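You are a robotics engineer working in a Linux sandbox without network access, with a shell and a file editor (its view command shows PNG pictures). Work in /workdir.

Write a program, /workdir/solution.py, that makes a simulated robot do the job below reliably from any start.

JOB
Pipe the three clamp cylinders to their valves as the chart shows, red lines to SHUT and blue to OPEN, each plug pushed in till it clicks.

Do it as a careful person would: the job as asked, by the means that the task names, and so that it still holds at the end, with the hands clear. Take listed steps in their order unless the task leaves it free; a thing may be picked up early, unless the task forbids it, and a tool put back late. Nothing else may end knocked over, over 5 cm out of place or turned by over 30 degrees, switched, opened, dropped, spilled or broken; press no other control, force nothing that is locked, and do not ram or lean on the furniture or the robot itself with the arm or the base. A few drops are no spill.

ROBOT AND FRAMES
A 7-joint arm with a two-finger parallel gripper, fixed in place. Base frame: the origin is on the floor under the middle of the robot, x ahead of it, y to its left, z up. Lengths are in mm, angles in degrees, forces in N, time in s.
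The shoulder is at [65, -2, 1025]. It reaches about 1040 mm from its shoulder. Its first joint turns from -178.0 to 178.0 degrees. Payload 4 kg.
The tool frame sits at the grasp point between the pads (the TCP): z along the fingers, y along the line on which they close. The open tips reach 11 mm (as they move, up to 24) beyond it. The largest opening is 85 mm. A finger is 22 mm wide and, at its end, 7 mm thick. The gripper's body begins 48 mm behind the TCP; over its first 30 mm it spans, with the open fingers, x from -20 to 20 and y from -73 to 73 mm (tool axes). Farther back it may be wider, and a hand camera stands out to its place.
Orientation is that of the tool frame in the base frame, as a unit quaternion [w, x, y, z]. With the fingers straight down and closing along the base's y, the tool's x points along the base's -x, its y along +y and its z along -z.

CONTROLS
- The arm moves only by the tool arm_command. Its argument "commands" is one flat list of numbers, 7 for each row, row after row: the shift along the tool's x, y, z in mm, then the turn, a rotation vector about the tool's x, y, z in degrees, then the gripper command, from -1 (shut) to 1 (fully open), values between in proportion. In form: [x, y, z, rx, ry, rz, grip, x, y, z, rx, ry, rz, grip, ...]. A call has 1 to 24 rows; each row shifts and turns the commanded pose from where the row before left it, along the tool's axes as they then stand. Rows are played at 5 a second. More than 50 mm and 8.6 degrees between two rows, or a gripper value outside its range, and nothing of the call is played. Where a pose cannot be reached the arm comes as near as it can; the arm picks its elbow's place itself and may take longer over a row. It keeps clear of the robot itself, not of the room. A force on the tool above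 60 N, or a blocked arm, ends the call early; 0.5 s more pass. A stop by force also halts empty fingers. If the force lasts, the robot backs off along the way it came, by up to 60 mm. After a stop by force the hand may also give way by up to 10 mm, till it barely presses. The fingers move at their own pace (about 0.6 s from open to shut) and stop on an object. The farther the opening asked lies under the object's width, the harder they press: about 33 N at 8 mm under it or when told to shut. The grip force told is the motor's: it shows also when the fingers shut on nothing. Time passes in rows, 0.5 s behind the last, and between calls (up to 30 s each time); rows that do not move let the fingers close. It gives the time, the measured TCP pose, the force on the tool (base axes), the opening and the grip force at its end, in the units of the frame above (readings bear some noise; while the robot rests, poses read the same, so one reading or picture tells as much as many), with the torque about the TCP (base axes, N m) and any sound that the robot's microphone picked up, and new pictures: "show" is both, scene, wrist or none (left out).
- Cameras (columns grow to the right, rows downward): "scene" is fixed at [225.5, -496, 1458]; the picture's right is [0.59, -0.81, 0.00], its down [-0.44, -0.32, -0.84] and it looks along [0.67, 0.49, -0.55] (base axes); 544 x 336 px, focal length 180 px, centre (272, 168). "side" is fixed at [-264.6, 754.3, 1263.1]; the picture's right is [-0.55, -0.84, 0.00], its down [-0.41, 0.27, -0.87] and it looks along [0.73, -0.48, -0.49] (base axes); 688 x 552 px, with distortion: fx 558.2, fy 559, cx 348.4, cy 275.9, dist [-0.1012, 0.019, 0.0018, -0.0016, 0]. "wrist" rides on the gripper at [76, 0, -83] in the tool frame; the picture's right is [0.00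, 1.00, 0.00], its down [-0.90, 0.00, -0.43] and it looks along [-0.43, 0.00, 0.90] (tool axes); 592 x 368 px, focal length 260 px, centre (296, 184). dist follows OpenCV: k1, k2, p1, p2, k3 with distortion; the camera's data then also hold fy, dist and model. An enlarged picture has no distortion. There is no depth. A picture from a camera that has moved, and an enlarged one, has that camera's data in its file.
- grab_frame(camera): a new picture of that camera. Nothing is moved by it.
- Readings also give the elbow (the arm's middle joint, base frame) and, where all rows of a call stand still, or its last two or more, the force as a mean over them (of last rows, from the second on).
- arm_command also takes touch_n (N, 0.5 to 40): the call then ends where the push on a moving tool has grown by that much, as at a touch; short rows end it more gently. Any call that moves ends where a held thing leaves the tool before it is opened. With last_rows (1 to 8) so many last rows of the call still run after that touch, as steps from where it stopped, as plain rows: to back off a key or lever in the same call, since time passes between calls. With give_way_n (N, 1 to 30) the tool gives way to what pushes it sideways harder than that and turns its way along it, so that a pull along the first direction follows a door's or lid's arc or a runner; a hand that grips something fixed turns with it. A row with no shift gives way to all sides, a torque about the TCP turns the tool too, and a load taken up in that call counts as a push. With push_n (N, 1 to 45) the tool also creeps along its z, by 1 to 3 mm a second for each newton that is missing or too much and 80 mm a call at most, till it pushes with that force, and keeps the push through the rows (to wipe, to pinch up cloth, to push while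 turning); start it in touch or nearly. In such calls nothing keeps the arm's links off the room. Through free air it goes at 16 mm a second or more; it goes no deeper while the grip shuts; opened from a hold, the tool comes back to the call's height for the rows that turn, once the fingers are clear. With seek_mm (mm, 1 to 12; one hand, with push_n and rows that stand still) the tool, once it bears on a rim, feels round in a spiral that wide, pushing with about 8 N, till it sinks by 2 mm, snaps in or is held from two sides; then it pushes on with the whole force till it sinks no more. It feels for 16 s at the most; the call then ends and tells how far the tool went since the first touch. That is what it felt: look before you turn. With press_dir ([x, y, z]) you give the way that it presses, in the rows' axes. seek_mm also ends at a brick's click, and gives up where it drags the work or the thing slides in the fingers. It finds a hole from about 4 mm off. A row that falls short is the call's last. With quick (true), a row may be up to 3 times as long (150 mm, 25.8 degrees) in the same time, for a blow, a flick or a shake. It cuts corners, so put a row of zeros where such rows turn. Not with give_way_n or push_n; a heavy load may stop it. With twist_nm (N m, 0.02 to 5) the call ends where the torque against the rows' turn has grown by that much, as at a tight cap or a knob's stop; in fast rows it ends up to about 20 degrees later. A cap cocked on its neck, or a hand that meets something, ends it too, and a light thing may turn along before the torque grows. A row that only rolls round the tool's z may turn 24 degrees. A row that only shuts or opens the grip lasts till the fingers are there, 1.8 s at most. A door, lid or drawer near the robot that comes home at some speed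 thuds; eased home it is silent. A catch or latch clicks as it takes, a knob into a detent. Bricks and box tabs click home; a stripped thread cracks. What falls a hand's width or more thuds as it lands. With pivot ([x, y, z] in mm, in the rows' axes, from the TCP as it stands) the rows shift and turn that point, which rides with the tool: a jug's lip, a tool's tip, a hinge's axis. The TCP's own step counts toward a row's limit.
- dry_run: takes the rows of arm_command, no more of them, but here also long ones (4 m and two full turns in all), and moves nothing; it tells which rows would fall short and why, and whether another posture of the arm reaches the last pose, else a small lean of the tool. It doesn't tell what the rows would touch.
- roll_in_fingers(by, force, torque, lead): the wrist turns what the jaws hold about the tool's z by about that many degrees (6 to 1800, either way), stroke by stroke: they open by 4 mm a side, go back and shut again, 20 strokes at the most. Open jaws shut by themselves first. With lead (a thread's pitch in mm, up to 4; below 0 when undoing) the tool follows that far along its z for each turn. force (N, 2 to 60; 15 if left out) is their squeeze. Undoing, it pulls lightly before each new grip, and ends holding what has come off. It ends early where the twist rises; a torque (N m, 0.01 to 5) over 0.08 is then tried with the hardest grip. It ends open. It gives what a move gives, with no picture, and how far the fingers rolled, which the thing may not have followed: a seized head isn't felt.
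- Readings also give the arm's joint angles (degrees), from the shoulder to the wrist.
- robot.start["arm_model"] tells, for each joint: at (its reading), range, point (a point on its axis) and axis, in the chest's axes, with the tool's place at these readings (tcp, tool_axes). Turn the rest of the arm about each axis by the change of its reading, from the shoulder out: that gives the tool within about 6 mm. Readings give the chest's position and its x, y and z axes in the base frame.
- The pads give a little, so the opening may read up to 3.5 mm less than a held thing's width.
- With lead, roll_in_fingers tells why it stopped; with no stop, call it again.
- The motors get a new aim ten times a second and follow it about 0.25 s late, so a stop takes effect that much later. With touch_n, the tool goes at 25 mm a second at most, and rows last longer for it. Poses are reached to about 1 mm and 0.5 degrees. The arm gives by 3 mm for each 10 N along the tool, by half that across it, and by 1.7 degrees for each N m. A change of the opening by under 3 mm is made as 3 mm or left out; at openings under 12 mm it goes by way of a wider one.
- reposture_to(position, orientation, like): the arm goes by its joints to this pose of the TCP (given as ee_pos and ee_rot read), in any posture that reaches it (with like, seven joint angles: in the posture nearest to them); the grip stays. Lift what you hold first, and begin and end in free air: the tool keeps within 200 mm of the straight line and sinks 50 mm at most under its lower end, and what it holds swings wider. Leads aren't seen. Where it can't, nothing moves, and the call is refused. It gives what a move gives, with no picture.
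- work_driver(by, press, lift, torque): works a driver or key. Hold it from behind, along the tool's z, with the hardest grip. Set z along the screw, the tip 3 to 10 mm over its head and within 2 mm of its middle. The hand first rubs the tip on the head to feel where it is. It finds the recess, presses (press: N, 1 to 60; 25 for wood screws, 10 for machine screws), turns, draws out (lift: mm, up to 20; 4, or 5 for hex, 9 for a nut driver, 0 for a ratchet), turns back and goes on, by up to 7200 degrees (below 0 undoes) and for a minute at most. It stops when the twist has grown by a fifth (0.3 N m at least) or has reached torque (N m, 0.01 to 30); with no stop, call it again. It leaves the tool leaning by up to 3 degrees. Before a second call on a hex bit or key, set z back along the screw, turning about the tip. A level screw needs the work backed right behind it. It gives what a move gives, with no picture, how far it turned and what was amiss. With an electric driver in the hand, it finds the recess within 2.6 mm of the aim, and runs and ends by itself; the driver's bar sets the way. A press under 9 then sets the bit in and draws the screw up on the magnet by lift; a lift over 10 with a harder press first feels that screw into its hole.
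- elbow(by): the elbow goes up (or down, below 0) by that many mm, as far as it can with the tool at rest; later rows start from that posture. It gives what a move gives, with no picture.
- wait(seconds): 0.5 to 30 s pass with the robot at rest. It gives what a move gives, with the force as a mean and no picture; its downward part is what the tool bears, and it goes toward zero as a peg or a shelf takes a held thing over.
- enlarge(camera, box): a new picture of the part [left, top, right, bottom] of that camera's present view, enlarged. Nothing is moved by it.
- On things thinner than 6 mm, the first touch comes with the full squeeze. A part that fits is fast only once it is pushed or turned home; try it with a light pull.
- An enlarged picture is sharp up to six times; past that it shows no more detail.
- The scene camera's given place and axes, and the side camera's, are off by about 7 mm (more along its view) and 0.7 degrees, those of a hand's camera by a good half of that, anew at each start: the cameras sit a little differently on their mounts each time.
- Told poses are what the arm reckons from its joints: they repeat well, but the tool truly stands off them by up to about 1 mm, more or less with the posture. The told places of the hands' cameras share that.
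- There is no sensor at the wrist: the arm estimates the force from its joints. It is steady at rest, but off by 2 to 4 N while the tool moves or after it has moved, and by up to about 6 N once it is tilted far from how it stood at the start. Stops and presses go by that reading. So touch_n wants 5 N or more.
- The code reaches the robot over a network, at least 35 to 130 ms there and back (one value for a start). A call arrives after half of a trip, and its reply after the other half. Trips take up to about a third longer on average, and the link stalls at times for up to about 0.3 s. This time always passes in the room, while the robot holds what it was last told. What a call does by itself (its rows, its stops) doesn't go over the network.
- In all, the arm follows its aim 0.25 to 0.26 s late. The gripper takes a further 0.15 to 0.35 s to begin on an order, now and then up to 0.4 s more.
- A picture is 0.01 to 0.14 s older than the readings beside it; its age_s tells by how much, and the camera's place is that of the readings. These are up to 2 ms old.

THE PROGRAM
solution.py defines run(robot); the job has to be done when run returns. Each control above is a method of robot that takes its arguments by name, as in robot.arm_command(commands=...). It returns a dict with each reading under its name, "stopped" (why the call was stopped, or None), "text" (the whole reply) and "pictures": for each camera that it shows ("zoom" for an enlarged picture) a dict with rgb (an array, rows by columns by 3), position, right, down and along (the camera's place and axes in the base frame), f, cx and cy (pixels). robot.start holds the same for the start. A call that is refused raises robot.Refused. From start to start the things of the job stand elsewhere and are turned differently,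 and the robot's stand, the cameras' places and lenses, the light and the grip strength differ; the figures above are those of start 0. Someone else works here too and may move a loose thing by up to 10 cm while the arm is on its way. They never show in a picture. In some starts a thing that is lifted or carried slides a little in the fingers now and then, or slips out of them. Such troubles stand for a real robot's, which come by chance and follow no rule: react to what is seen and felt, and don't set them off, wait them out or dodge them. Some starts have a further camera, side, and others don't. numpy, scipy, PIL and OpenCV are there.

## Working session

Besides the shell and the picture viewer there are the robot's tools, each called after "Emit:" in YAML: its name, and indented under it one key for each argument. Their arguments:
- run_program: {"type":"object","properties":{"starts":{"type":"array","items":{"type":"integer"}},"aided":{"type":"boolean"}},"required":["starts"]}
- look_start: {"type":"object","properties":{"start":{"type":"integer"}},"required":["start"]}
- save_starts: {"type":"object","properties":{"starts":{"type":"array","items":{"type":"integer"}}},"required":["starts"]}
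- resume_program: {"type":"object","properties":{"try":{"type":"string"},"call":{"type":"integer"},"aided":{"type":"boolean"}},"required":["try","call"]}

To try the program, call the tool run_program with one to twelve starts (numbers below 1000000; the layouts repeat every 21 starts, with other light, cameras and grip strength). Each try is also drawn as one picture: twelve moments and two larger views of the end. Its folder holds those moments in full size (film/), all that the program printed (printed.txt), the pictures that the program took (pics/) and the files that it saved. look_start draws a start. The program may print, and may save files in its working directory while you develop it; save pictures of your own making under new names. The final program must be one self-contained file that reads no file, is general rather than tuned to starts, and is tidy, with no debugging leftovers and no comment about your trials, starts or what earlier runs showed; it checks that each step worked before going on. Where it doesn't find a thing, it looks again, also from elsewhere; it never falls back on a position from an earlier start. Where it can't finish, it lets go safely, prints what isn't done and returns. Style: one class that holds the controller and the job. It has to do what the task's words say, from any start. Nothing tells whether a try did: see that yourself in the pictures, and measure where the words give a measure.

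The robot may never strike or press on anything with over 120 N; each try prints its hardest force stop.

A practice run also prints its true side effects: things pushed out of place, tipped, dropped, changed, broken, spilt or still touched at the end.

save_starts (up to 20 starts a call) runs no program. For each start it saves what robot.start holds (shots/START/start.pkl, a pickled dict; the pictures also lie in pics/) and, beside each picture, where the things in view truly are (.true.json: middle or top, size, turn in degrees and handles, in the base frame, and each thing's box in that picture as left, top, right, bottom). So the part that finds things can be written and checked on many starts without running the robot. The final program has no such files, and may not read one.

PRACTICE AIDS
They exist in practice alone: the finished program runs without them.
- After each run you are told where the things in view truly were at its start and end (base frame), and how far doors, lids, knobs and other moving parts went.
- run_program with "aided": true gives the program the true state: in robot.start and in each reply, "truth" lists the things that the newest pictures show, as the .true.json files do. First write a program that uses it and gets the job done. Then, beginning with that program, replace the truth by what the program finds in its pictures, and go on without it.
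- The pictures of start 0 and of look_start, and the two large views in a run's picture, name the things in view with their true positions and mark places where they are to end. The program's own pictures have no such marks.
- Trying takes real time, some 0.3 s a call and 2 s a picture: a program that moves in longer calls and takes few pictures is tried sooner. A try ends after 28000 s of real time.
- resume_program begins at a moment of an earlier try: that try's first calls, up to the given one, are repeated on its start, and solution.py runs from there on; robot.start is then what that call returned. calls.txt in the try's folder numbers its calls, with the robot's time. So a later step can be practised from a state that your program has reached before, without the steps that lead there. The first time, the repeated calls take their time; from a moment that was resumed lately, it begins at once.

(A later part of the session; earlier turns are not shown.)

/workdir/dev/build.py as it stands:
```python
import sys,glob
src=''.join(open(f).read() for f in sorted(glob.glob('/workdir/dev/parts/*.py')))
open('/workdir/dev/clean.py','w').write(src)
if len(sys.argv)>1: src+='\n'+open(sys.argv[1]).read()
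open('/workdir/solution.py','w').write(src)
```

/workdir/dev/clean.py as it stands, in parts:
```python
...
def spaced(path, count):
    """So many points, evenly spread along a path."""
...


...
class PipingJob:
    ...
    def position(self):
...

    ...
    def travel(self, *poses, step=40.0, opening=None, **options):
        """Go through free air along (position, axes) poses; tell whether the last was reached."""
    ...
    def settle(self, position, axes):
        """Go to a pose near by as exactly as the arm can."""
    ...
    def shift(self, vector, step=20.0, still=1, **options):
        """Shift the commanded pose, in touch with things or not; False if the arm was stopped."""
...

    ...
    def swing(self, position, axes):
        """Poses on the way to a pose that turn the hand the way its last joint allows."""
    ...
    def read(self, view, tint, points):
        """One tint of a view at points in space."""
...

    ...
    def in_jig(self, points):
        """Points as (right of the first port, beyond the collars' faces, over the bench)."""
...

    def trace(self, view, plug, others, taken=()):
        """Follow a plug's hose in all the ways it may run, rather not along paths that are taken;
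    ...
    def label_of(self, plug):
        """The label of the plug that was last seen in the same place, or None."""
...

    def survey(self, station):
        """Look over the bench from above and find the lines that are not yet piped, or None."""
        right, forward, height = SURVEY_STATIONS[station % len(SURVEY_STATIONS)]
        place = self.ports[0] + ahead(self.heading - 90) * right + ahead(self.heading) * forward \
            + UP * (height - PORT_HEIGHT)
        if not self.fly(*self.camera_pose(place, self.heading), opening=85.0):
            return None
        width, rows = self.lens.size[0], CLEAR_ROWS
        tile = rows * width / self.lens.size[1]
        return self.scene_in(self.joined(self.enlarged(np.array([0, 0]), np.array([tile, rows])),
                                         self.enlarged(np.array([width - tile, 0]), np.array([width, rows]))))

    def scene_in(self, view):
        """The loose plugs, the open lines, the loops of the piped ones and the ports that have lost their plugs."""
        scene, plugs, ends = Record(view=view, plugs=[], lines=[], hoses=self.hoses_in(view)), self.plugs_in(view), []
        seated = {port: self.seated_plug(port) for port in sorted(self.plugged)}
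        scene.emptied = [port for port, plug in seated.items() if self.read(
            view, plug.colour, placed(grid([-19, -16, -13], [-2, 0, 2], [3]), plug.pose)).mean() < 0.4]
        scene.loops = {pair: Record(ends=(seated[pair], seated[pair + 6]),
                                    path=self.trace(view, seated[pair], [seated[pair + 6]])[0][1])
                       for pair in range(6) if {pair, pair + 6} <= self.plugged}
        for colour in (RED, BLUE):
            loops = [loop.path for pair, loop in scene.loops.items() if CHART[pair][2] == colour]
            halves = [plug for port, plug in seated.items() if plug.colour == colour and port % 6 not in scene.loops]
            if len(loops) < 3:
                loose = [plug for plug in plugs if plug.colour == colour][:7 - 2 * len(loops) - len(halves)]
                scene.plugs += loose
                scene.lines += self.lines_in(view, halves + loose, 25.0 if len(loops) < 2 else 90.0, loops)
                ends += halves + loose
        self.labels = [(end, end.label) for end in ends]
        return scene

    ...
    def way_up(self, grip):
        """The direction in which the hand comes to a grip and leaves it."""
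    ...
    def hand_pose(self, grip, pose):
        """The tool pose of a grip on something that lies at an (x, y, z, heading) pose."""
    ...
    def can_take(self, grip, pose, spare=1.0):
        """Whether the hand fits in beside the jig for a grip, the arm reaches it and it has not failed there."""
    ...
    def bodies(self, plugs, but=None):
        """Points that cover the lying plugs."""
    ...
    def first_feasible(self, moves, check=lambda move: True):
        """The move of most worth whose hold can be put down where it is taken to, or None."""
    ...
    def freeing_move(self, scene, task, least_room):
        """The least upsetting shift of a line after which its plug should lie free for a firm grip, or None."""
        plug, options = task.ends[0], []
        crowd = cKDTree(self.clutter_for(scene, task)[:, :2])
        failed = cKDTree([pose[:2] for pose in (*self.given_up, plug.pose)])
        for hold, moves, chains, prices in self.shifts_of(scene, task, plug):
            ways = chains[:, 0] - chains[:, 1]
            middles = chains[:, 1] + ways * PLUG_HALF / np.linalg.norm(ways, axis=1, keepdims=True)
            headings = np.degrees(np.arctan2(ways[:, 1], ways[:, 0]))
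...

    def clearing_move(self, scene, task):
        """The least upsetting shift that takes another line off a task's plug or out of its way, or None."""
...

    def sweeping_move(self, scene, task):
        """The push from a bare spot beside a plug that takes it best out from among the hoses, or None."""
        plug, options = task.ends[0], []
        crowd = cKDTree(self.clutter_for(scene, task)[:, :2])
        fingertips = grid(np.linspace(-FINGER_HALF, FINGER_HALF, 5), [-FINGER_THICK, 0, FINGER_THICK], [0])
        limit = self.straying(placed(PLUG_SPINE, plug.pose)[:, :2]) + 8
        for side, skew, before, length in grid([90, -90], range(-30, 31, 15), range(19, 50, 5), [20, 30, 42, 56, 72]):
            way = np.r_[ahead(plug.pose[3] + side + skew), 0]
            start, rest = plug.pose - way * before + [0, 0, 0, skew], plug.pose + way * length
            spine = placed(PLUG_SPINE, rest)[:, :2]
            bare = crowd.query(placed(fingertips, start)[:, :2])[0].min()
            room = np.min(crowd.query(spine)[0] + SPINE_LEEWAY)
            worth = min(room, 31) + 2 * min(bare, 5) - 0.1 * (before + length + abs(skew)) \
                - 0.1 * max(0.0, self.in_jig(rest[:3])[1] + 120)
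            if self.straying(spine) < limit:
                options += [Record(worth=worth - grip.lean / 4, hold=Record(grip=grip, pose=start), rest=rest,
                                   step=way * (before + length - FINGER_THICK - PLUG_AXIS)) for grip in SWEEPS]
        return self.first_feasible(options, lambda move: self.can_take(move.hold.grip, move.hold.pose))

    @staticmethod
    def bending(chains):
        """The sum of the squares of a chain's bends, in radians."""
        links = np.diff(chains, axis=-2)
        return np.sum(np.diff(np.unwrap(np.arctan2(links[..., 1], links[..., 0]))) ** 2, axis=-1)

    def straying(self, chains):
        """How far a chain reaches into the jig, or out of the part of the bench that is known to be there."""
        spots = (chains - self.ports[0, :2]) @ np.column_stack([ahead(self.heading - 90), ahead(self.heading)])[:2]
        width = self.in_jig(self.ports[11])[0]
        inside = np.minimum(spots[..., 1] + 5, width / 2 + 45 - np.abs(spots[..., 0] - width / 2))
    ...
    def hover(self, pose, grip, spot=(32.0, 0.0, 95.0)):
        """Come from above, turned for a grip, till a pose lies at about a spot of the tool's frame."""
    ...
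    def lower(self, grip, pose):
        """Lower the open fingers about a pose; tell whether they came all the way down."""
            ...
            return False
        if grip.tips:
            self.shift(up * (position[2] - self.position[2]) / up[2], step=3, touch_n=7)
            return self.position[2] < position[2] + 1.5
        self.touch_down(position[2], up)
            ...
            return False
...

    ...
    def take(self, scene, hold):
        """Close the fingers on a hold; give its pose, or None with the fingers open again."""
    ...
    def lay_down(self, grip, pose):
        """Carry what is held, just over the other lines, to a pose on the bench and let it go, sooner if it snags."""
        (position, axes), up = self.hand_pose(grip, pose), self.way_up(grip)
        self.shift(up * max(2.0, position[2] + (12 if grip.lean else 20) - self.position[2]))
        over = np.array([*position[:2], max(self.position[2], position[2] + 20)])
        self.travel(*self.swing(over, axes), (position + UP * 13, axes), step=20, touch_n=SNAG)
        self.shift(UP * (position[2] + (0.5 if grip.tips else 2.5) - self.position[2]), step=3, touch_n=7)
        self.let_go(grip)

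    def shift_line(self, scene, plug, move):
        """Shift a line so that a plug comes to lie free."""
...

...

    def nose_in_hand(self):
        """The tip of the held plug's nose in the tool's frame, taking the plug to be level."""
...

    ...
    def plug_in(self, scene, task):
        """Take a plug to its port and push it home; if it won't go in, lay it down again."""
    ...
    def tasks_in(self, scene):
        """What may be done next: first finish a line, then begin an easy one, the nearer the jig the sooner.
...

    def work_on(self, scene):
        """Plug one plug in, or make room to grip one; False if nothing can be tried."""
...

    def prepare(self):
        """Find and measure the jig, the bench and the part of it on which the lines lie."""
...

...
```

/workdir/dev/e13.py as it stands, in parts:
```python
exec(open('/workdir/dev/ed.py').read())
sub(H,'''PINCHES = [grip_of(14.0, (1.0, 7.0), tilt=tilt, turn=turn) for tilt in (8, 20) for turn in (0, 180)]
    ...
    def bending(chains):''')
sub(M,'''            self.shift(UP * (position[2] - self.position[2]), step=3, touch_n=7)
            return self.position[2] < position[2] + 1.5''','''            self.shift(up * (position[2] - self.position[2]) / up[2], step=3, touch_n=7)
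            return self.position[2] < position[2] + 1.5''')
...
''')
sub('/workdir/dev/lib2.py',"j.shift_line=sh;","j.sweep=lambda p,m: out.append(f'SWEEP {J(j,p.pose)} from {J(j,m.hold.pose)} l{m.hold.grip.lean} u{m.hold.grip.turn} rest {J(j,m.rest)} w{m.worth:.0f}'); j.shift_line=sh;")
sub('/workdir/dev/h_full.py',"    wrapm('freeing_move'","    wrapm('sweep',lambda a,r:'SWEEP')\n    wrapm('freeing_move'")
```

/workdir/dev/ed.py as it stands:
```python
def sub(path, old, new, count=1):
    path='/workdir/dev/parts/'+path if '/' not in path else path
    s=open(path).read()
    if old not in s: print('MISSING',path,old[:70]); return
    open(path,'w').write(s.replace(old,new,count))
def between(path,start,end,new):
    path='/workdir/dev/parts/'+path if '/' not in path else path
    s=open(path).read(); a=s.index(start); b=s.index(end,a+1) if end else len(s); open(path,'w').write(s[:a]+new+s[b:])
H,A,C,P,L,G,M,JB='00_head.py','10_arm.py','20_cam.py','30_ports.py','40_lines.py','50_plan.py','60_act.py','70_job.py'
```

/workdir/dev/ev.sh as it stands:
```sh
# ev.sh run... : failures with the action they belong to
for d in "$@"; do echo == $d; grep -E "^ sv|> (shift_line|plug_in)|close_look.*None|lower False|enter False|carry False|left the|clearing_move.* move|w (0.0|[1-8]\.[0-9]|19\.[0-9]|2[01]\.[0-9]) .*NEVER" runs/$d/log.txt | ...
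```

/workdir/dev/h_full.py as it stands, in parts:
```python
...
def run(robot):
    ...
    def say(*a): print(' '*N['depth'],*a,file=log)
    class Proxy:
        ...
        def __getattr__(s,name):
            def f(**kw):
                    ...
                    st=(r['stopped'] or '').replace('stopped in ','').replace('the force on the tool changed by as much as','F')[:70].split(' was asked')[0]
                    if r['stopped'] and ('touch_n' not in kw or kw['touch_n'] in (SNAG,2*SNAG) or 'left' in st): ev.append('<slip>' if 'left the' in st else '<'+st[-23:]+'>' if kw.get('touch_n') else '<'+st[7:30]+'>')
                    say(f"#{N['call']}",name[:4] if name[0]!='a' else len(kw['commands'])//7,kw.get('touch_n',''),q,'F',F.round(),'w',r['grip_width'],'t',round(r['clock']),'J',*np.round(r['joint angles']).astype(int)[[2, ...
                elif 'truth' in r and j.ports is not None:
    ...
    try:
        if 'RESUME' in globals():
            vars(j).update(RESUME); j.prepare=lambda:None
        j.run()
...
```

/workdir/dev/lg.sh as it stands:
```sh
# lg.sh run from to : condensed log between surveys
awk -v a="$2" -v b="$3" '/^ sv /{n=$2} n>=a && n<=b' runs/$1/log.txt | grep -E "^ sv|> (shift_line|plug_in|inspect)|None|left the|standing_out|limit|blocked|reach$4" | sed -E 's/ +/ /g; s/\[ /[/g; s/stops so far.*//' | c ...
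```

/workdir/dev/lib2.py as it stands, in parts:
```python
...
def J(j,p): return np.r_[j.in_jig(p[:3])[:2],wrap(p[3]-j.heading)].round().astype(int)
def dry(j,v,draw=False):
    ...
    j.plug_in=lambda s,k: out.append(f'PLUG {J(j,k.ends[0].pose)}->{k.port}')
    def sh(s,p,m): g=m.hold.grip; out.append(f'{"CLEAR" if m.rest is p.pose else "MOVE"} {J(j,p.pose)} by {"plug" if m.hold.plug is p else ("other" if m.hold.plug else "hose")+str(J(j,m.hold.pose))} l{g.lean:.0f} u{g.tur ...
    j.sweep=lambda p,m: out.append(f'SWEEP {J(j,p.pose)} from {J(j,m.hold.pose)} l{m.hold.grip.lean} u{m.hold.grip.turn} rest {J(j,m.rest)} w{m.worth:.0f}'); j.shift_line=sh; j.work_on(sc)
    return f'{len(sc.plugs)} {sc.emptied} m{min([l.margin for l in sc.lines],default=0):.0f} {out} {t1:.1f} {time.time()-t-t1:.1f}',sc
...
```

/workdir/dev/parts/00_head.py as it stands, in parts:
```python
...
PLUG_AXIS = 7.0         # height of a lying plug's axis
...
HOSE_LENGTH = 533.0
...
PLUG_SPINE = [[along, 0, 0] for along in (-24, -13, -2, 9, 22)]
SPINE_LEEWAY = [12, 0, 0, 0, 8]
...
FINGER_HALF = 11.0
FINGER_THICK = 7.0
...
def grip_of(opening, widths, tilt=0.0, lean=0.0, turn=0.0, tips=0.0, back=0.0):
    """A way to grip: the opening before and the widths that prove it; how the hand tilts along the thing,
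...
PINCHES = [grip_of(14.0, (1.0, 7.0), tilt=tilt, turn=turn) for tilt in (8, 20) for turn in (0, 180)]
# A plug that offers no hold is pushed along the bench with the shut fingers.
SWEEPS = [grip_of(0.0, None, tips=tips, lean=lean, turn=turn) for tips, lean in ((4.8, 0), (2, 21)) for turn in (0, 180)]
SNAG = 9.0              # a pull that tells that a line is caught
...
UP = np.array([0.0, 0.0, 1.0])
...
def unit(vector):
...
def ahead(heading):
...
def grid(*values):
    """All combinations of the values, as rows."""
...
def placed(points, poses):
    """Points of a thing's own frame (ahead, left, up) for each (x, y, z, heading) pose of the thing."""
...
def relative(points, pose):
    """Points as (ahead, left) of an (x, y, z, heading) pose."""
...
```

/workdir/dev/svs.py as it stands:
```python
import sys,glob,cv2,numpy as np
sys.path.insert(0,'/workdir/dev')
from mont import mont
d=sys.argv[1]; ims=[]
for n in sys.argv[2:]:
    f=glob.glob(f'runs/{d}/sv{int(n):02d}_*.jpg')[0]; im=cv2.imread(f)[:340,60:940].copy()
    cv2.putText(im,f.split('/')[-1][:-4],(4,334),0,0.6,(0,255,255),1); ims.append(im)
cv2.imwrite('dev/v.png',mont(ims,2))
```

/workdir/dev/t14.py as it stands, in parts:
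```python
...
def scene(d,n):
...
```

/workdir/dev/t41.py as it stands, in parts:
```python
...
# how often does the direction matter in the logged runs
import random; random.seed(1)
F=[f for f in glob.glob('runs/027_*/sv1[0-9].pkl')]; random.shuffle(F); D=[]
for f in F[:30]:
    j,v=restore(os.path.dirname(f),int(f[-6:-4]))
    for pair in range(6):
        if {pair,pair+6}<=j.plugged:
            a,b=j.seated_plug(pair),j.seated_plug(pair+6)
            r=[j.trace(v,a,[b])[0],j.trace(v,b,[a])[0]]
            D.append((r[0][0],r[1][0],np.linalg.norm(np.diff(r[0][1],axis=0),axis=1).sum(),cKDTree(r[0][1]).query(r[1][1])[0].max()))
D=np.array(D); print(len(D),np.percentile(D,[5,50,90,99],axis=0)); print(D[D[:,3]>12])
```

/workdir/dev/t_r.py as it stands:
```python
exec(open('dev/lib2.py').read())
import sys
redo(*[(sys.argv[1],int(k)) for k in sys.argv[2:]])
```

```bash
cd /workdir && cat > dev/e14.py <<'E'
exec(open('/workdir/dev/ed.py').read())
sub(L,'''        scene.loops = {pair: Record(ends=(seated[pair], seated[pair + 6]),
                                    path=self.trace(view, seated[pair], [seated[pair + 6]])[0][1])
                       for pair in range(6) if {pair, pair + 6} <= self.plugged}
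''','''        scene.loops = {pair: self.loop_in(view, (seated[pair], seated[pair + 6]))
                       for pair in range(6) if {pair, pair + 6} <= self.plugged}
''')
sub(L,'''    def survey(self, station):''','''    def loop_in(self, view, ends):
        """A piped line, traced from the end from which it shows better."""
        (cost, path), (back_cost, back_path) = (self.trace(view, a, [b])[0] for a, b in (ends, ends[::-1]))
        return Record(ends=ends, path=path if cost <= back_cost else back_path[::-1])

    def survey(self, station):''')
sub(M,'''        over = np.array([*position[:2], max(self.position[2], position[2] + 20)])
        self.travel(*self.swing(over, axes), (position + UP * 13, axes), step=20, touch_n=SNAG)
''','''        start, over = self.position, np.array([*position[:2], max(self.position[2], position[2] + 20)])
        if not self.travel(*self.swing(over, axes), (position + UP * 13, axes), step=20, touch_n=SNAG):
            self.shift((start - self.position) * [0.3, 0.3, 0])
''')
sub(M,'''        """Carry what is held, just over the other lines, to a pose on the bench and let it go, sooner if it snags."""''',
'''        """Carry what is held, just over the other lines, to a pose and let it go; if it snags, ease back first."""''')
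between(M,'''    def shift_line(self''','''    def nose_in_hand''','''    def shift_line(self, scene, move):
        """Take a line by a hold and lay it down elsewhere; tell whether it was taken."""
        pose = self.take(scene, move.hold)
        if pose is not None:
            self.lay_down(move.hold.grip, pose + move.step)
        return pose is not None

    def sweep(self, move):
        """Set the shut fingers down and push along the bench, never twice from one spot; tell whether they did."""
        grip, start = move.hold.grip, move.hold.pose
        self.mishaps += [(start, kind) for kind in SWEEPS]
        if not self.hover(start, grip):
            return False
        down = self.lower(grip, start)
        if down:
            self.shift(move.step[:3], step=5, touch_n=SNAG)
            self.shift(-4 * unit(move.step[:3]))
        self.shift(self.way_up(grip) * 45)
        return down

''')
between(JB,'''    def work_on(self''','''    def prepare''','''    def move_for(self, scene, task, hard_pressed):
        """A move that should free a task's plug, or None.  Only when hard pressed may it be a doubtful one."""
        if hard_pressed:
            moves = self.freeing_move(scene, task, 0.0), self.clearing_move(scene, task), self.sweeping_move(scene, task)
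            return max(filter(None, moves), key=lambda move: move.worth, default=None)
        move = self.freeing_move(scene, task, 22.0)
        return self.clearing_move(scene, task) if move is None and task.ends[1].port is not None else move

    def work_on(self, scene):
        """Plug one plug in, or make room to grip one; False if nothing can be tried."""
        tasks = self.tasks_in(scene)
        for hard_pressed in (False, True):
            for task in tasks:
                if task.hold is not None:
                    self.plug_in(scene, task)
                    return True
                plug, move = task.ends[0], self.move_for(scene, task, hard_pressed)
                if move is not None:
                    moved = self.sweep(move) if move.hold.grip in SWEEPS else self.shift_line(scene, move)
                    if moved:
                        self.given_up.append(plug.pose)
                        self.labels.append((Record(colour=plug.colour, pose=move.rest), self.label_of(plug)))
                    return True
        return False

''')
sub(G,'''        limit = self.straying(placed(PLUG_SPINE, plug.pose)[:, :2]) + 8
''','''        failed = cKDTree([pose[:2] for pose in (*self.given_up, plug.pose)])
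        limit = self.straying(placed(PLUG_SPINE, plug.pose)[:, :2]) + 8
''')
sub(G,'''                - 0.1 * max(0.0, self.in_jig(rest[:3])[1] + 120)
''','''                - 0.1 * max(0.0, self.in_jig(rest[:3])[1] + 120) - 10 * (failed.query(rest[:2])[0] < 22)
''')
sub('/workdir/dev/lib2.py',"j.sweep=lambda p,m: out.append(f'SWEEP {J(j,p.pose)} from","j.sweep=lambda m: out.append(f'SWEEP from")
sub('/workdir/dev/lib2.py','''def sh(s,p,m): g=m.hold.grip; out.append(f'{"CLEAR" if m.rest is p.pose else "MOVE"} {J(j,p.pose)} by {"plug" if m.hold.plug is p else ("other" if m.hold.plug else "hose")+str(J(j,m.hold.pose))}''','''def sh(s,m): g=m.hold.grip; out.append(f'MOVE by {("plug" if m.hold.plug else "hose")+str(J(j,m.hold.pose))}''')
sub('/workdir/dev/lg.sh','(shift_line|plug_in|inspect)','(shift_line|plug_in|sweep)')
sub('/workdir/dev/ev.sh','(shift_line|plug_in)','(shift_line|plug_in|sweep)')
sub('/workdir/dev/h_full.py',"""ev.append('<slip>' if""","""ev.append('<slip>' if""")
sub('/workdir/dev/h_full.py',"""                    say(f"#{N['call']}",name""","""                    for w in ('pop','thud'):
                        if re.search('heard.*'+w,r['text']): ev.append(f'<{w}>')
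                    say(f"#{N['call']}",name""")
E
python3 dev/e14.py && python3 dev/t40.py && python3 dev/t_r.py 030_start40 0 6 && python3 dev/res2.py 029_start40 'range(11)'; grep -c "heard.*pop" runs/02[3-9]_*/log.txt | grep -v ":0"; grep -h -o "heard: .*" runs/02[3-9]_*/log.txt | sort | uniq -c
```

```text
250 6 [] m30 ['PLUG [ -75 -264  121]->3'] 2.2 0.1
    [ -75 -264  121] 3 True 212
    [ 484 -193  -87] 9 True 220
    [366 -77 -39] 9 False 231
    [-164 -201   86] 4 True 248
    [ 406 -243  -91] 10 True 282
    [-96 -24  55] 3 True 335
358 2 [] m152 ['MOVE by plug[375 -68 -35] l0 u0 b0 to [ 412 -171  -15] rest [ 428 -180  -63] w23'] 2.1 0.7
    [375 -68 -35] 11 False 267
    [-98 -22  51] 5 True 410
374 2 [] m154 ['PLUG [-99 -21  49]->5'] 1.9 0.5
    [384 -81 -45] 11 False 272
    [-99 -21  49] 5 True 613
399 1 [] m152 ['SWEEP from [370 -70 -31] l0 u0 rest [ 435 -108  -46] w17'] 2.0 0.1
    [387 -79 -46] 11 False -868
030_start40 0 1 [] m151 ['SWEEP from [371 -69 -32] l0 u0 rest [ 434 -109  -47] w17'] 2.0 0.1 [151]
030_start40 6 1 [] m153 ['MOVE by hose[ 241 -209  -57] l0 u0 b0 to [  97 -170  -37] rest [ 231 -131  -86] w11'] 2.0 0.3 [153]
    363 heard: snap
      9 heard: snap stops so far: 1
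```

Emit:
resume_program:
  try: "028_start40"
  call: 355
  aided: true

```text
start 40: the program ran to its end; ended at 945 s after 161 calls; force stops 0; side effects: none; picture: runs/031_start40/film.png
truly, at the start (base frame, mm): red air line middle [231.0, 250.0, 743.0]; red air plug middle [45.0, 466.0, 747.0], turned 41.0 degrees; red air plug middle [417.0, 33.0, 747.0], turned 41.0 degrees; red air line middle [335.0, 233.0, 743.0]; red air plug middle [125.0, 426.0, 747.0], turned 47.0 degrees; red air plug middle [545.0, 40.0, 747.0], turned 47.0 degrees; red air line middle [423.0, 236.0, 743.0]; red air plug middle [220.0, 436.0, 747.0], turned 45.0 degrees; red air plug middle [626.0, 36.0, 747.0], turned 45.0 degrees; blue air line middle [297.0, 207.0, 744.0]; blue air plug middle [63.0, 358.0, 747.0], turned 76.0 degrees; blue air plug middle [506.0, 14.0, 747.0], turned 47.0 degrees; blue air line middle [394.0, 331.0, 743.0]; blue air plug middle [209.0, 544.0, 747.0], turned 48.0 degrees; blue air plug middle [607.0, 153.0, 747.0], turned 62.0 degrees; blue air line middle [501.0, 241.0, 744.0]
truly, at the end (base frame, mm): red air line middle [441.0, 173.0, 757.0]; red air plug middle [397.0, 384.0, 780.0], turned -45.0 degrees; red air plug middle [643.0, 138.0, 780.0], turned 135.0 degrees; red air line middle [407.0, 215.0, 760.0]; red air plug middle [345.0, 434.0, 780.0], turned -44.0 degrees; red air plug middle [572.0, 209.0, 780.0], turned 135.0 degrees; red air line middle [326.0, 276.0, 756.0]; red air plug middle [295.0, 486.0, 780.0], turned -44.0 degrees; red air plug middle [501.0, 279.0, 780.0], turned 136.0 degrees; blue air line middle [401.0, 203.0, 758.0]; blue air plug middle [371.0, 409.0, 780.0],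 turned -45.0 degrees; blue air plug middle [597.0, 183.0, 780.0], turned 135.0 degrees; blue air line middle [449.0, 165.0, 761.0]; blue air plug middle [422.0, 358.0, 780.0], turned -45.0 degrees; blue air plug middle [668.0, 112.0, 780.0], turned 134.0 degrees; blue air line middle [353.0, 253.0, 757.0]
? ? SWEEP ? ? <row 17: F> SWEEP ? C p ? ? <row 10: F> SWEEP <pop> out8:None f P11 l f P8
```

```bash
cd /workdir && grep -A16 "> sweep" runs/031_start40/log.txt | grep -E "#|sweep" | cut -c1-170; python3 dev/svs.py 031_start40 0 1 2 3 4 6
```

```text
  > sweep move g(t0 l0 u0 o0 b0)@[371 -69 -31] to [ 423 -100  -31] rest [ 435 -108  -46] w17 (#3)
   #4 9  [353.9 -96.  101.8] F [-1. -1.  0.] w 0.0 t 698 J 6 -4 45 -4  
   > lower g(t0 l0 u0 o0 b0) [371 -69 -31] (#4)
    #5 4  [370.8 -69.8  52.2] F [ 0. -0.  0.] w 0.0 t 700 J 5 -5 41 -2  
    #6 2  [370.3 -68.6  49.1] F [-0. -0.  0.] w 0.0 t 701 J 5 -5 41 -3  
    #7 2  [370.3 -69.3  47.7] F [-0. -1.  1.] w 0.0 t 702 J 5 -5 41 -3  
    #8 8 7 [370.2 -69.7  28.2] F [-1. -0.  1.] w 0.0 t 704 J 5 -5 39 -3  
   #9 14 9.0 [ 422.8 -101.3   28.4] F [-2.  0.  1.] w 0.0 t 707 J 4 -5 38 3  
   #10 2  [419.2 -98.7  28.2] F [-2.  0.  1.] w 0.0 t 708 J 4 -5 38 3  
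   #11 4  [419.5 -99.   73.2] F [-1. -0. -2.] w 0.0 t 710 J 5 -4 44 2  
  < sweep True
  #12 5  [420.  -99.4 170.4] F [-1. -1. -0.] w 0.0 t 711 J 5 -3 59 2  
  > survey 0 (#12)
   #13 7  [ 245.  -198.6  352.6] F [-0. -1.  0.] w 85.3 t 713 J -4 -5 67 18  
  > sweep move g(t0 l0 u0 o0 b0)@[390 -86 -58] to [ 437 -159  -58] rest [ 444 -171  -73] w29 (#15)
   #16 12  [ 363.4 -103.6  101.4] F [-1. -0. -0.] w 0.0 t 718 J 3 -3 45 -31  
   > lower g(t0 l0 u0 o0 b0) [390 -86 -58] (#16)
    #17 4  [390.1 -85.4  52.2] F [-1.  0.  1.] w 0.0 t 720 J 3 -3 41 -28  
    #18 2  [390.9 -86.2  48.4] F [-1.  0.  1.] w 0.0 t 720 J 3 -3 40 -28  
    #19 8 7 [390.9 -86.4  28.2] F [-1. -0.  1.] w 0.0 t 723 J 3 -4 38 -28  
   #20 19 9.0 [ 426.4 -143.1   29.1] F [-3.  3.  1.] w 0.0 t 726 J 2 -3 32 -21 row 17: F 
   #21 2  [ 424.9 -141.    27.9] F [-2.  1.  0.] w 0.0 t 728 J 2 -3 33 -22  
   #22 4  [ 424.4 -140.6   72.9] F [-3.  2. -1.] w 0.0 t 729 J 2 -3 40 -22  
  < sweep True
  #23 5  [ 424.4 -140.8  170. ] F [0. 0. 1.] w 0.0 t 730 J 3 -2 55 -23  
  > survey 0 (#23)
   #24 10  [ 244.8 -198.1  352.3] F [-1. -0. -1.] w 85.3 t 733 J -8 -6 67 19  
  > sweep move g(t0 l0 u0 o0 b0)@[ 402 -125  -59] to [ 434 -176  -59] rest [ 441 -188  -89] w30 (#42)
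   #43 12  [ 374.1 -142.4  101.8] F [-1. -0. -0.] w 0.0 t 766 J 1 -1 42 -30  
   > lower g(t0 l0 u0 o0 b0) [ 402 -125  -59] (#43)
    #44 4  [ 402.5 -124.6   51.9] F [ 0. -0.  0.] w 0.0 t 768 J 1 -1 37 -27  
    #45 2  [ 402.  -124.8   48.6] F [-0. -0.  0.] w 0.0 t 769 J 1 -2 37 -27  
    #46 8 7 [ 402.2 -125.    28. ] F [-2. -0.  1.] w 0.0 t 771 J 1 -2 34 -27  
   #47 13 9.0 [ 419.5 -153.    29.6] F [-3.  2.  0.] w 0.0 t 773 J 0 -1 32 -23 row 10: F 
   #48 2  [ 417.6 -151.6   28. ] F [-2.  0.  0.] w 0.0 t 774 J 1 -1 32 -24  
   #49 4  [ 417.7 -150.8   73. ] F [-2.  2. -1.] w 0.0 t 776 J 1 -1 39 -24  
  < sweep True
  #50 5  [ 408.  -141.3  160.1] F [-12.  22. -22.] w 0.0 t 777 J 0 -2 53 -23  
  > survey 0 (#50)
   #51 10  [ 251.3 -203.1  360. ] F [-0. -1.  0.] w 85.3 t 780 J -9 -4 69 18  heard: pop
   #52 repo  [ 245.9 -198.2  352.4] F [-1. -1.  1.] w 85.3 t 781 J -1 -4 67 17  
```

View /workdir/dev/v.png

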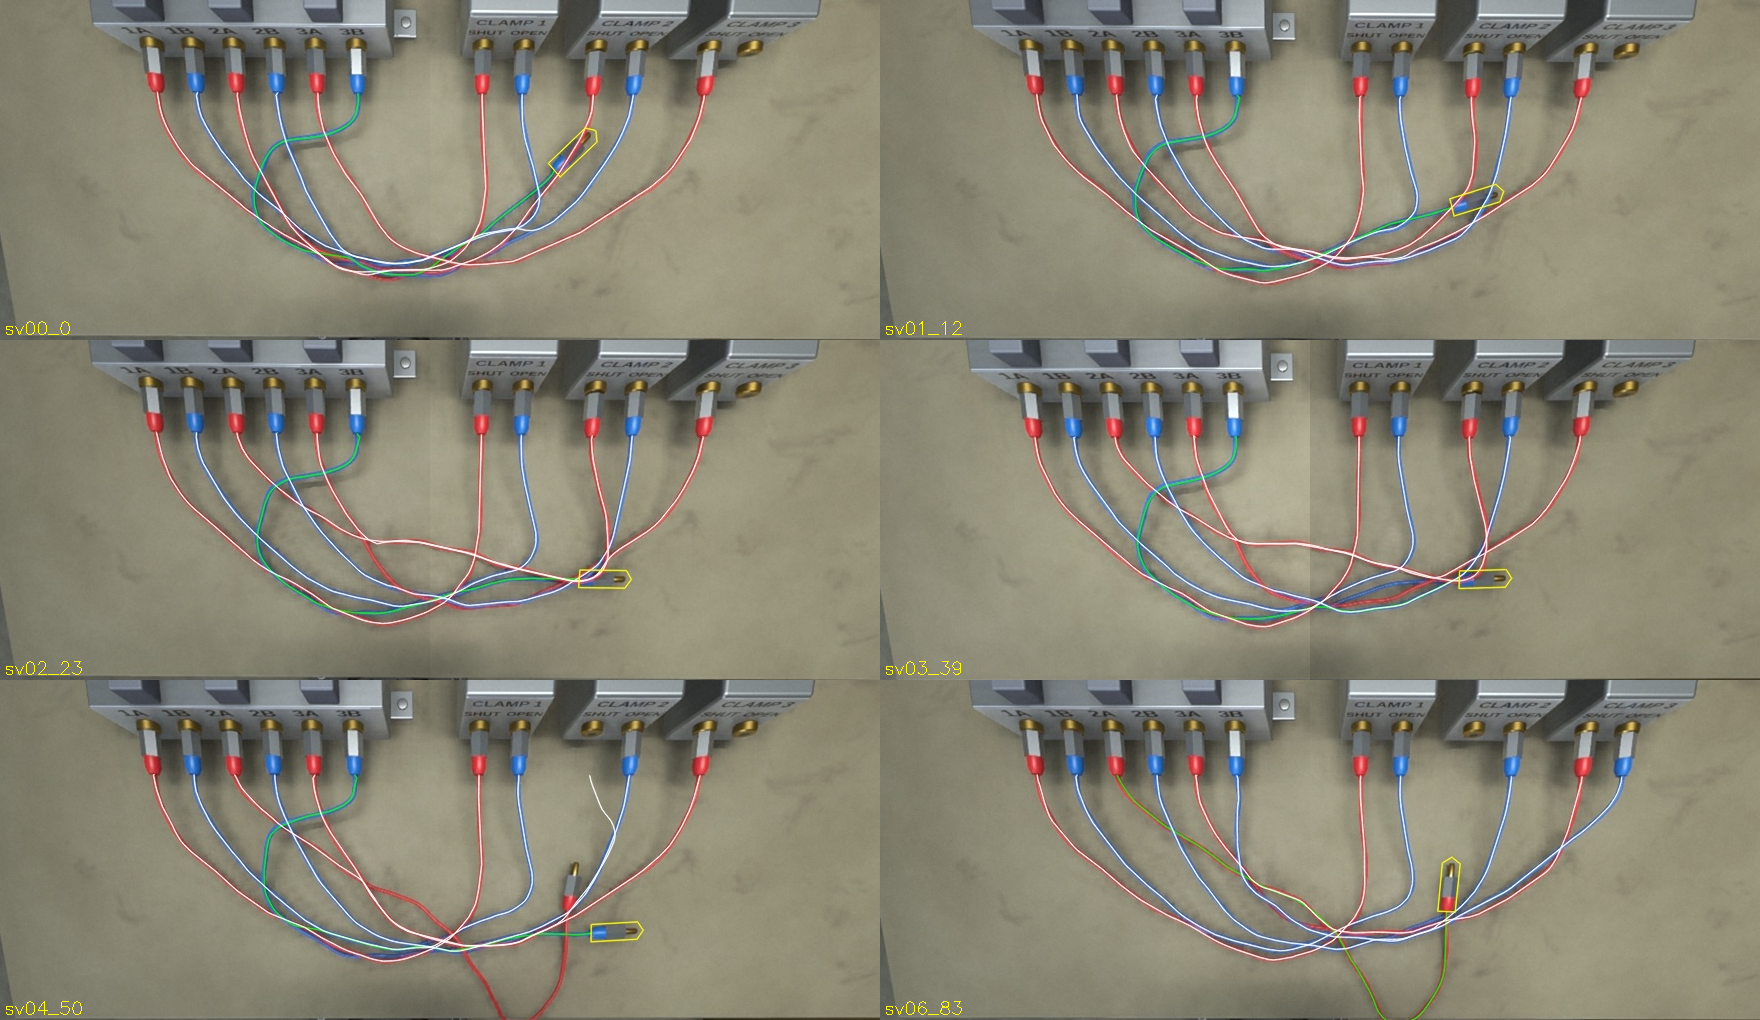

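```bash
cd /workdir && cat > dev/e15.py <<'E'
exec(open('/workdir/dev/ed.py').read())
between(H,'# A plug that offers no hold','\nSNAG =','''# Hoses that leave no hold on a plug are swept off it with the shut fingers.
SWEEPS = [grip_of(0.0, None, tips=1.2, turn=turn) for turn in (0, 180)]
''')
between(G,'    def sweeping_move','    @staticmethod','''    def sweeping_move(self, scene, task):
        """The stroke over a plug that best sweeps other hoses out of its way and draws none taut, or None."""
        def crowding(paths):
            gaps = np.linalg.norm(paths[:, :, None] - spine, axis=-1) + SPINE_LEEWAY
            return np.maximum(28 - gaps.min((1, 2)), 0)[others].sum()

        plug, lines, options = task.ends[0], (*scene.lines, *scene.loops.values()), []
        others = np.array([all(end is not plug for end in line.ends) for line in lines])
        piped = np.array([all(end.port is not None for end in line.ends) for line in lines])
        paths, spine = np.array([spaced(line.path, 107) for line in lines]), placed(PLUG_SPINE, plug.pose)
        fading = 3.0 * np.abs(np.arange(107) - np.arange(107)[:, None])
        for offset, turn, length in grid([-12, 0, 12], range(0, 360, 15), [14, 26]):
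            middle = np.r_[placed([[offset, 0, 0]], plug.pose)[0], plug.pose[3] + turn]
            way = np.r_[ahead(middle[3]), 0]
            along, aside = relative(self.bodies([plug]), middle).T
            past = along[np.abs(aside) < FINGER_HALF + 3].max() + FINGER_THICK + 3
            along, aside = np.moveaxis(relative(paths, middle), -1, 0)
            pushes = (past + length + FINGER_THICK - along) * ((np.abs(aside) < FINGER_HALF) & (along > -14))
            drawn = np.maximum(pushes[:, None] - fading, 0).max(-1)
            spans = np.linalg.norm(paths[:, [0, -1]] - (middle + way * (past + length))[:3], axis=2).sum(1)
            gain = crowding(paths) - crowding(paths + drawn[..., None] * way[:3])
            if gain > 4 and not np.any(piped & drawn.any(1) & (spans > HOSE_LENGTH - 70)):
                worth = min(gain, 30) - 0.15 * (past + length) - 0.3 * drawn[~others].max()
                options += [Record(worth=worth, hold=Record(grip=grip, pose=middle - way * 24 + [0, 0, 0, 90]),
                                   over=way[:3] * (24 + past), step=way * (24 + past + length), rest=plug.pose)
                            for grip in SWEEPS]
        return self.first_feasible(options, lambda move: self.can_take(move.hold.grip, move.hold.pose))

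''')
sub(M,'''            self.shift(up * (position[2] - self.position[2]) / up[2], step=3, touch_n=7)
''','''            self.shift(UP * (position[2] - self.position[2]), step=3, touch_n=7)
''')
between(M,'    def sweep(self','    def nose_in_hand','''    def sweep(self, move):
        """Stroke just over a plug and on along the bench, never twice from one spot; tell whether it was begun."""
        grip, start = move.hold.grip, move.hold.pose
        self.mishaps += [(start, kind) for kind in SWEEPS]
        (low, axes), high = self.hand_pose(grip, start), UP * 2 * PLUG_AXIS
        if not (self.hover(start, grip) and self.travel((low + UP * 70, axes)) and self.settle(low + UP * 35, axes)):
            return False
        stroke = high, high + move.over, move.over, move.step[:3]
        self.travel(*((low + place, axes) for place in stroke), step=4, touch_n=SNAG)
        self.shift(-10 * unit(move.over))
        self.shift(UP * 45)
        return True

''')
sub('/workdir/dev/lib2.py',"l{m.hold.grip.lean} u{m.hold.grip.turn} rest {J(j,m.rest)}","u{m.hold.grip.turn} to {J(j,m.hold.pose+m.step)}")
E
python3 dev/e15.py && python3 dev/t40.py | tail -2 && python3 dev/t_r.py 030_start40 0 6 7 && python3 dev/t_r.py 031_start40 1 2 3 && python3 dev/res2.py 029_start40 'range(11)'
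```

```text
399 1 [] m152 ['SWEEP from [371 -71  -1] u180 to [430 -72  -1] w18'] 1.9 0.2
    [387 -79 -46] 11 False -868
030_start40 0 1 [] m151 ['SWEEP from [372 -70  -2] u180 to [430 -72  -2] w18'] 1.9 0.2 [151]
030_start40 6 1 [] m153 ['MOVE by hose[ 241 -209  -57] l0 u0 b0 to [  97 -170  -37] rest [ 231 -131  -86] w11'] 1.9 0.3 [153]
030_start40 7 1 [] m154 ['MOVE by plug[ 247 -165  -79] l0 u0 b0 to [ 260 -222  -79] rest [ 260 -222  -81] w42'] 1.9 0.3 [154]
031_start40 1 1 [] m150 ['SWEEP from [ 432 -140  137] u180 to [385 -97 137] w24'] 2.0 0.2 [150]
031_start40 2 1 [] m153 ['MOVE by hose[ 325 -188   95] l0 u0 b0 to [ 298 -137  115] rest [ 424 -163  -90] w30'] 2.0 0.1 [153]
031_start40 3 1 [] m149 ['SWEEP from [ 443 -179  136] u180 to [ 393 -132  136] w23'] 1.9 0.3 [149]
```

Emit:
resume_program:
  try: "028_start40"
  call: 355
  aided: true

```text
start 40: the program ran to its end; ended at 809 s after 77 calls; force stops 0; side effects: none; picture: runs/032_start40/film.png
truly, at the start (base frame, mm): red air line middle [231.0, 250.0, 743.0]; red air plug middle [45.0, 466.0, 747.0], turned 41.0 degrees; red air plug middle [417.0, 33.0, 747.0], turned 41.0 degrees; red air line middle [335.0, 233.0, 743.0]; red air plug middle [125.0, 426.0, 747.0], turned 47.0 degrees; red air plug middle [545.0, 40.0, 747.0], turned 47.0 degrees; red air line middle [423.0, 236.0, 743.0]; red air plug middle [220.0, 436.0, 747.0], turned 45.0 degrees; red air plug middle [626.0, 36.0, 747.0], turned 45.0 degrees; blue air line middle [297.0, 207.0, 744.0]; blue air plug middle [63.0, 358.0, 747.0], turned 76.0 degrees; blue air plug middle [506.0, 14.0, 747.0], turned 47.0 degrees; blue air line middle [394.0, 331.0, 743.0]; blue air plug middle [209.0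, 544.0, 747.0], turned 48.0 degrees; blue air plug middle [607.0, 153.0, 747.0], turned 62.0 degrees; blue air line middle [501.0, 241.0, 744.0]
truly, at the end (base frame, mm): red air line middle [437.0, 172.0, 756.0]; red air plug middle [397.0, 384.0, 780.0], turned -45.0 degrees; red air plug middle [643.0, 138.0, 780.0], turned 135.0 degrees; red air line middle [399.0, 224.0, 756.0]; red air plug middle [346.0, 435.0, 780.0], turned -45.0 degrees; red air plug middle [572.0, 208.0, 780.0], turned 135.0 degrees; red air line middle [352.0, 272.0, 759.0]; red air plug middle [295.0, 486.0, 780.0], turned -44.0 degrees; red air plug middle [501.0, 279.0, 780.0], turned 136.0 degrees; blue air line middle [409.0, 198.0, 756.0]; blue air plug middle [371.0, 409.0, 780.0], turned -45.0 degrees; blue air plug middle [598.0, 183.0, 780.0], turned 135.0 degrees; blue air line middle [445.0, 187.0, 761.0]; blue air plug middle [422.0, 358.0, 780.0], turned -45.0 degrees; blue air plug middle [668.0, 112.0, 780.0], turned 135.0 degrees; blue air line middle [376.0, 252.0, 755.0]
? ? SWEEP f P11
```

```bash
cd /workdir && python3 - <<'E'
s=open('dev/h_full.py').read()
s=s.replace("""    try:
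        if 'RESUME'""","""    import random
    rnd=random.Random(int(abs(j.position.sum())*10)); T0,M0=j.tasks_in,j.move_for
    def tasks_in(scene):
        T=T0(scene); begun=[t for t in T if t.ends[1].port is not None]
        easy=[t for t in T if t.ends[1].port is None and t.hold is not None and t.price<480]; rnd.shuffle(easy)
        return begun+easy+[t for t in T if all(t is not u for u in begun+easy)]
    def move_for(scene,task,hard):
        m=j.sweeping_move(scene,task) if not hard and sum(np.linalg.norm((p-task.ends[0].pose)[:2])<40 for p in j.given_up)<2 else None
        return m if m is not None and m.worth>5 else M0(scene,task,hard)
    j.tasks_in,j.move_for=tasks_in,move_for
    try:
        if 'RESUME'""")
open('dev/h_stress.py','w').write(s)
E
python3 dev/build.py dev/h_stress.py
```

```text
(no output)
```

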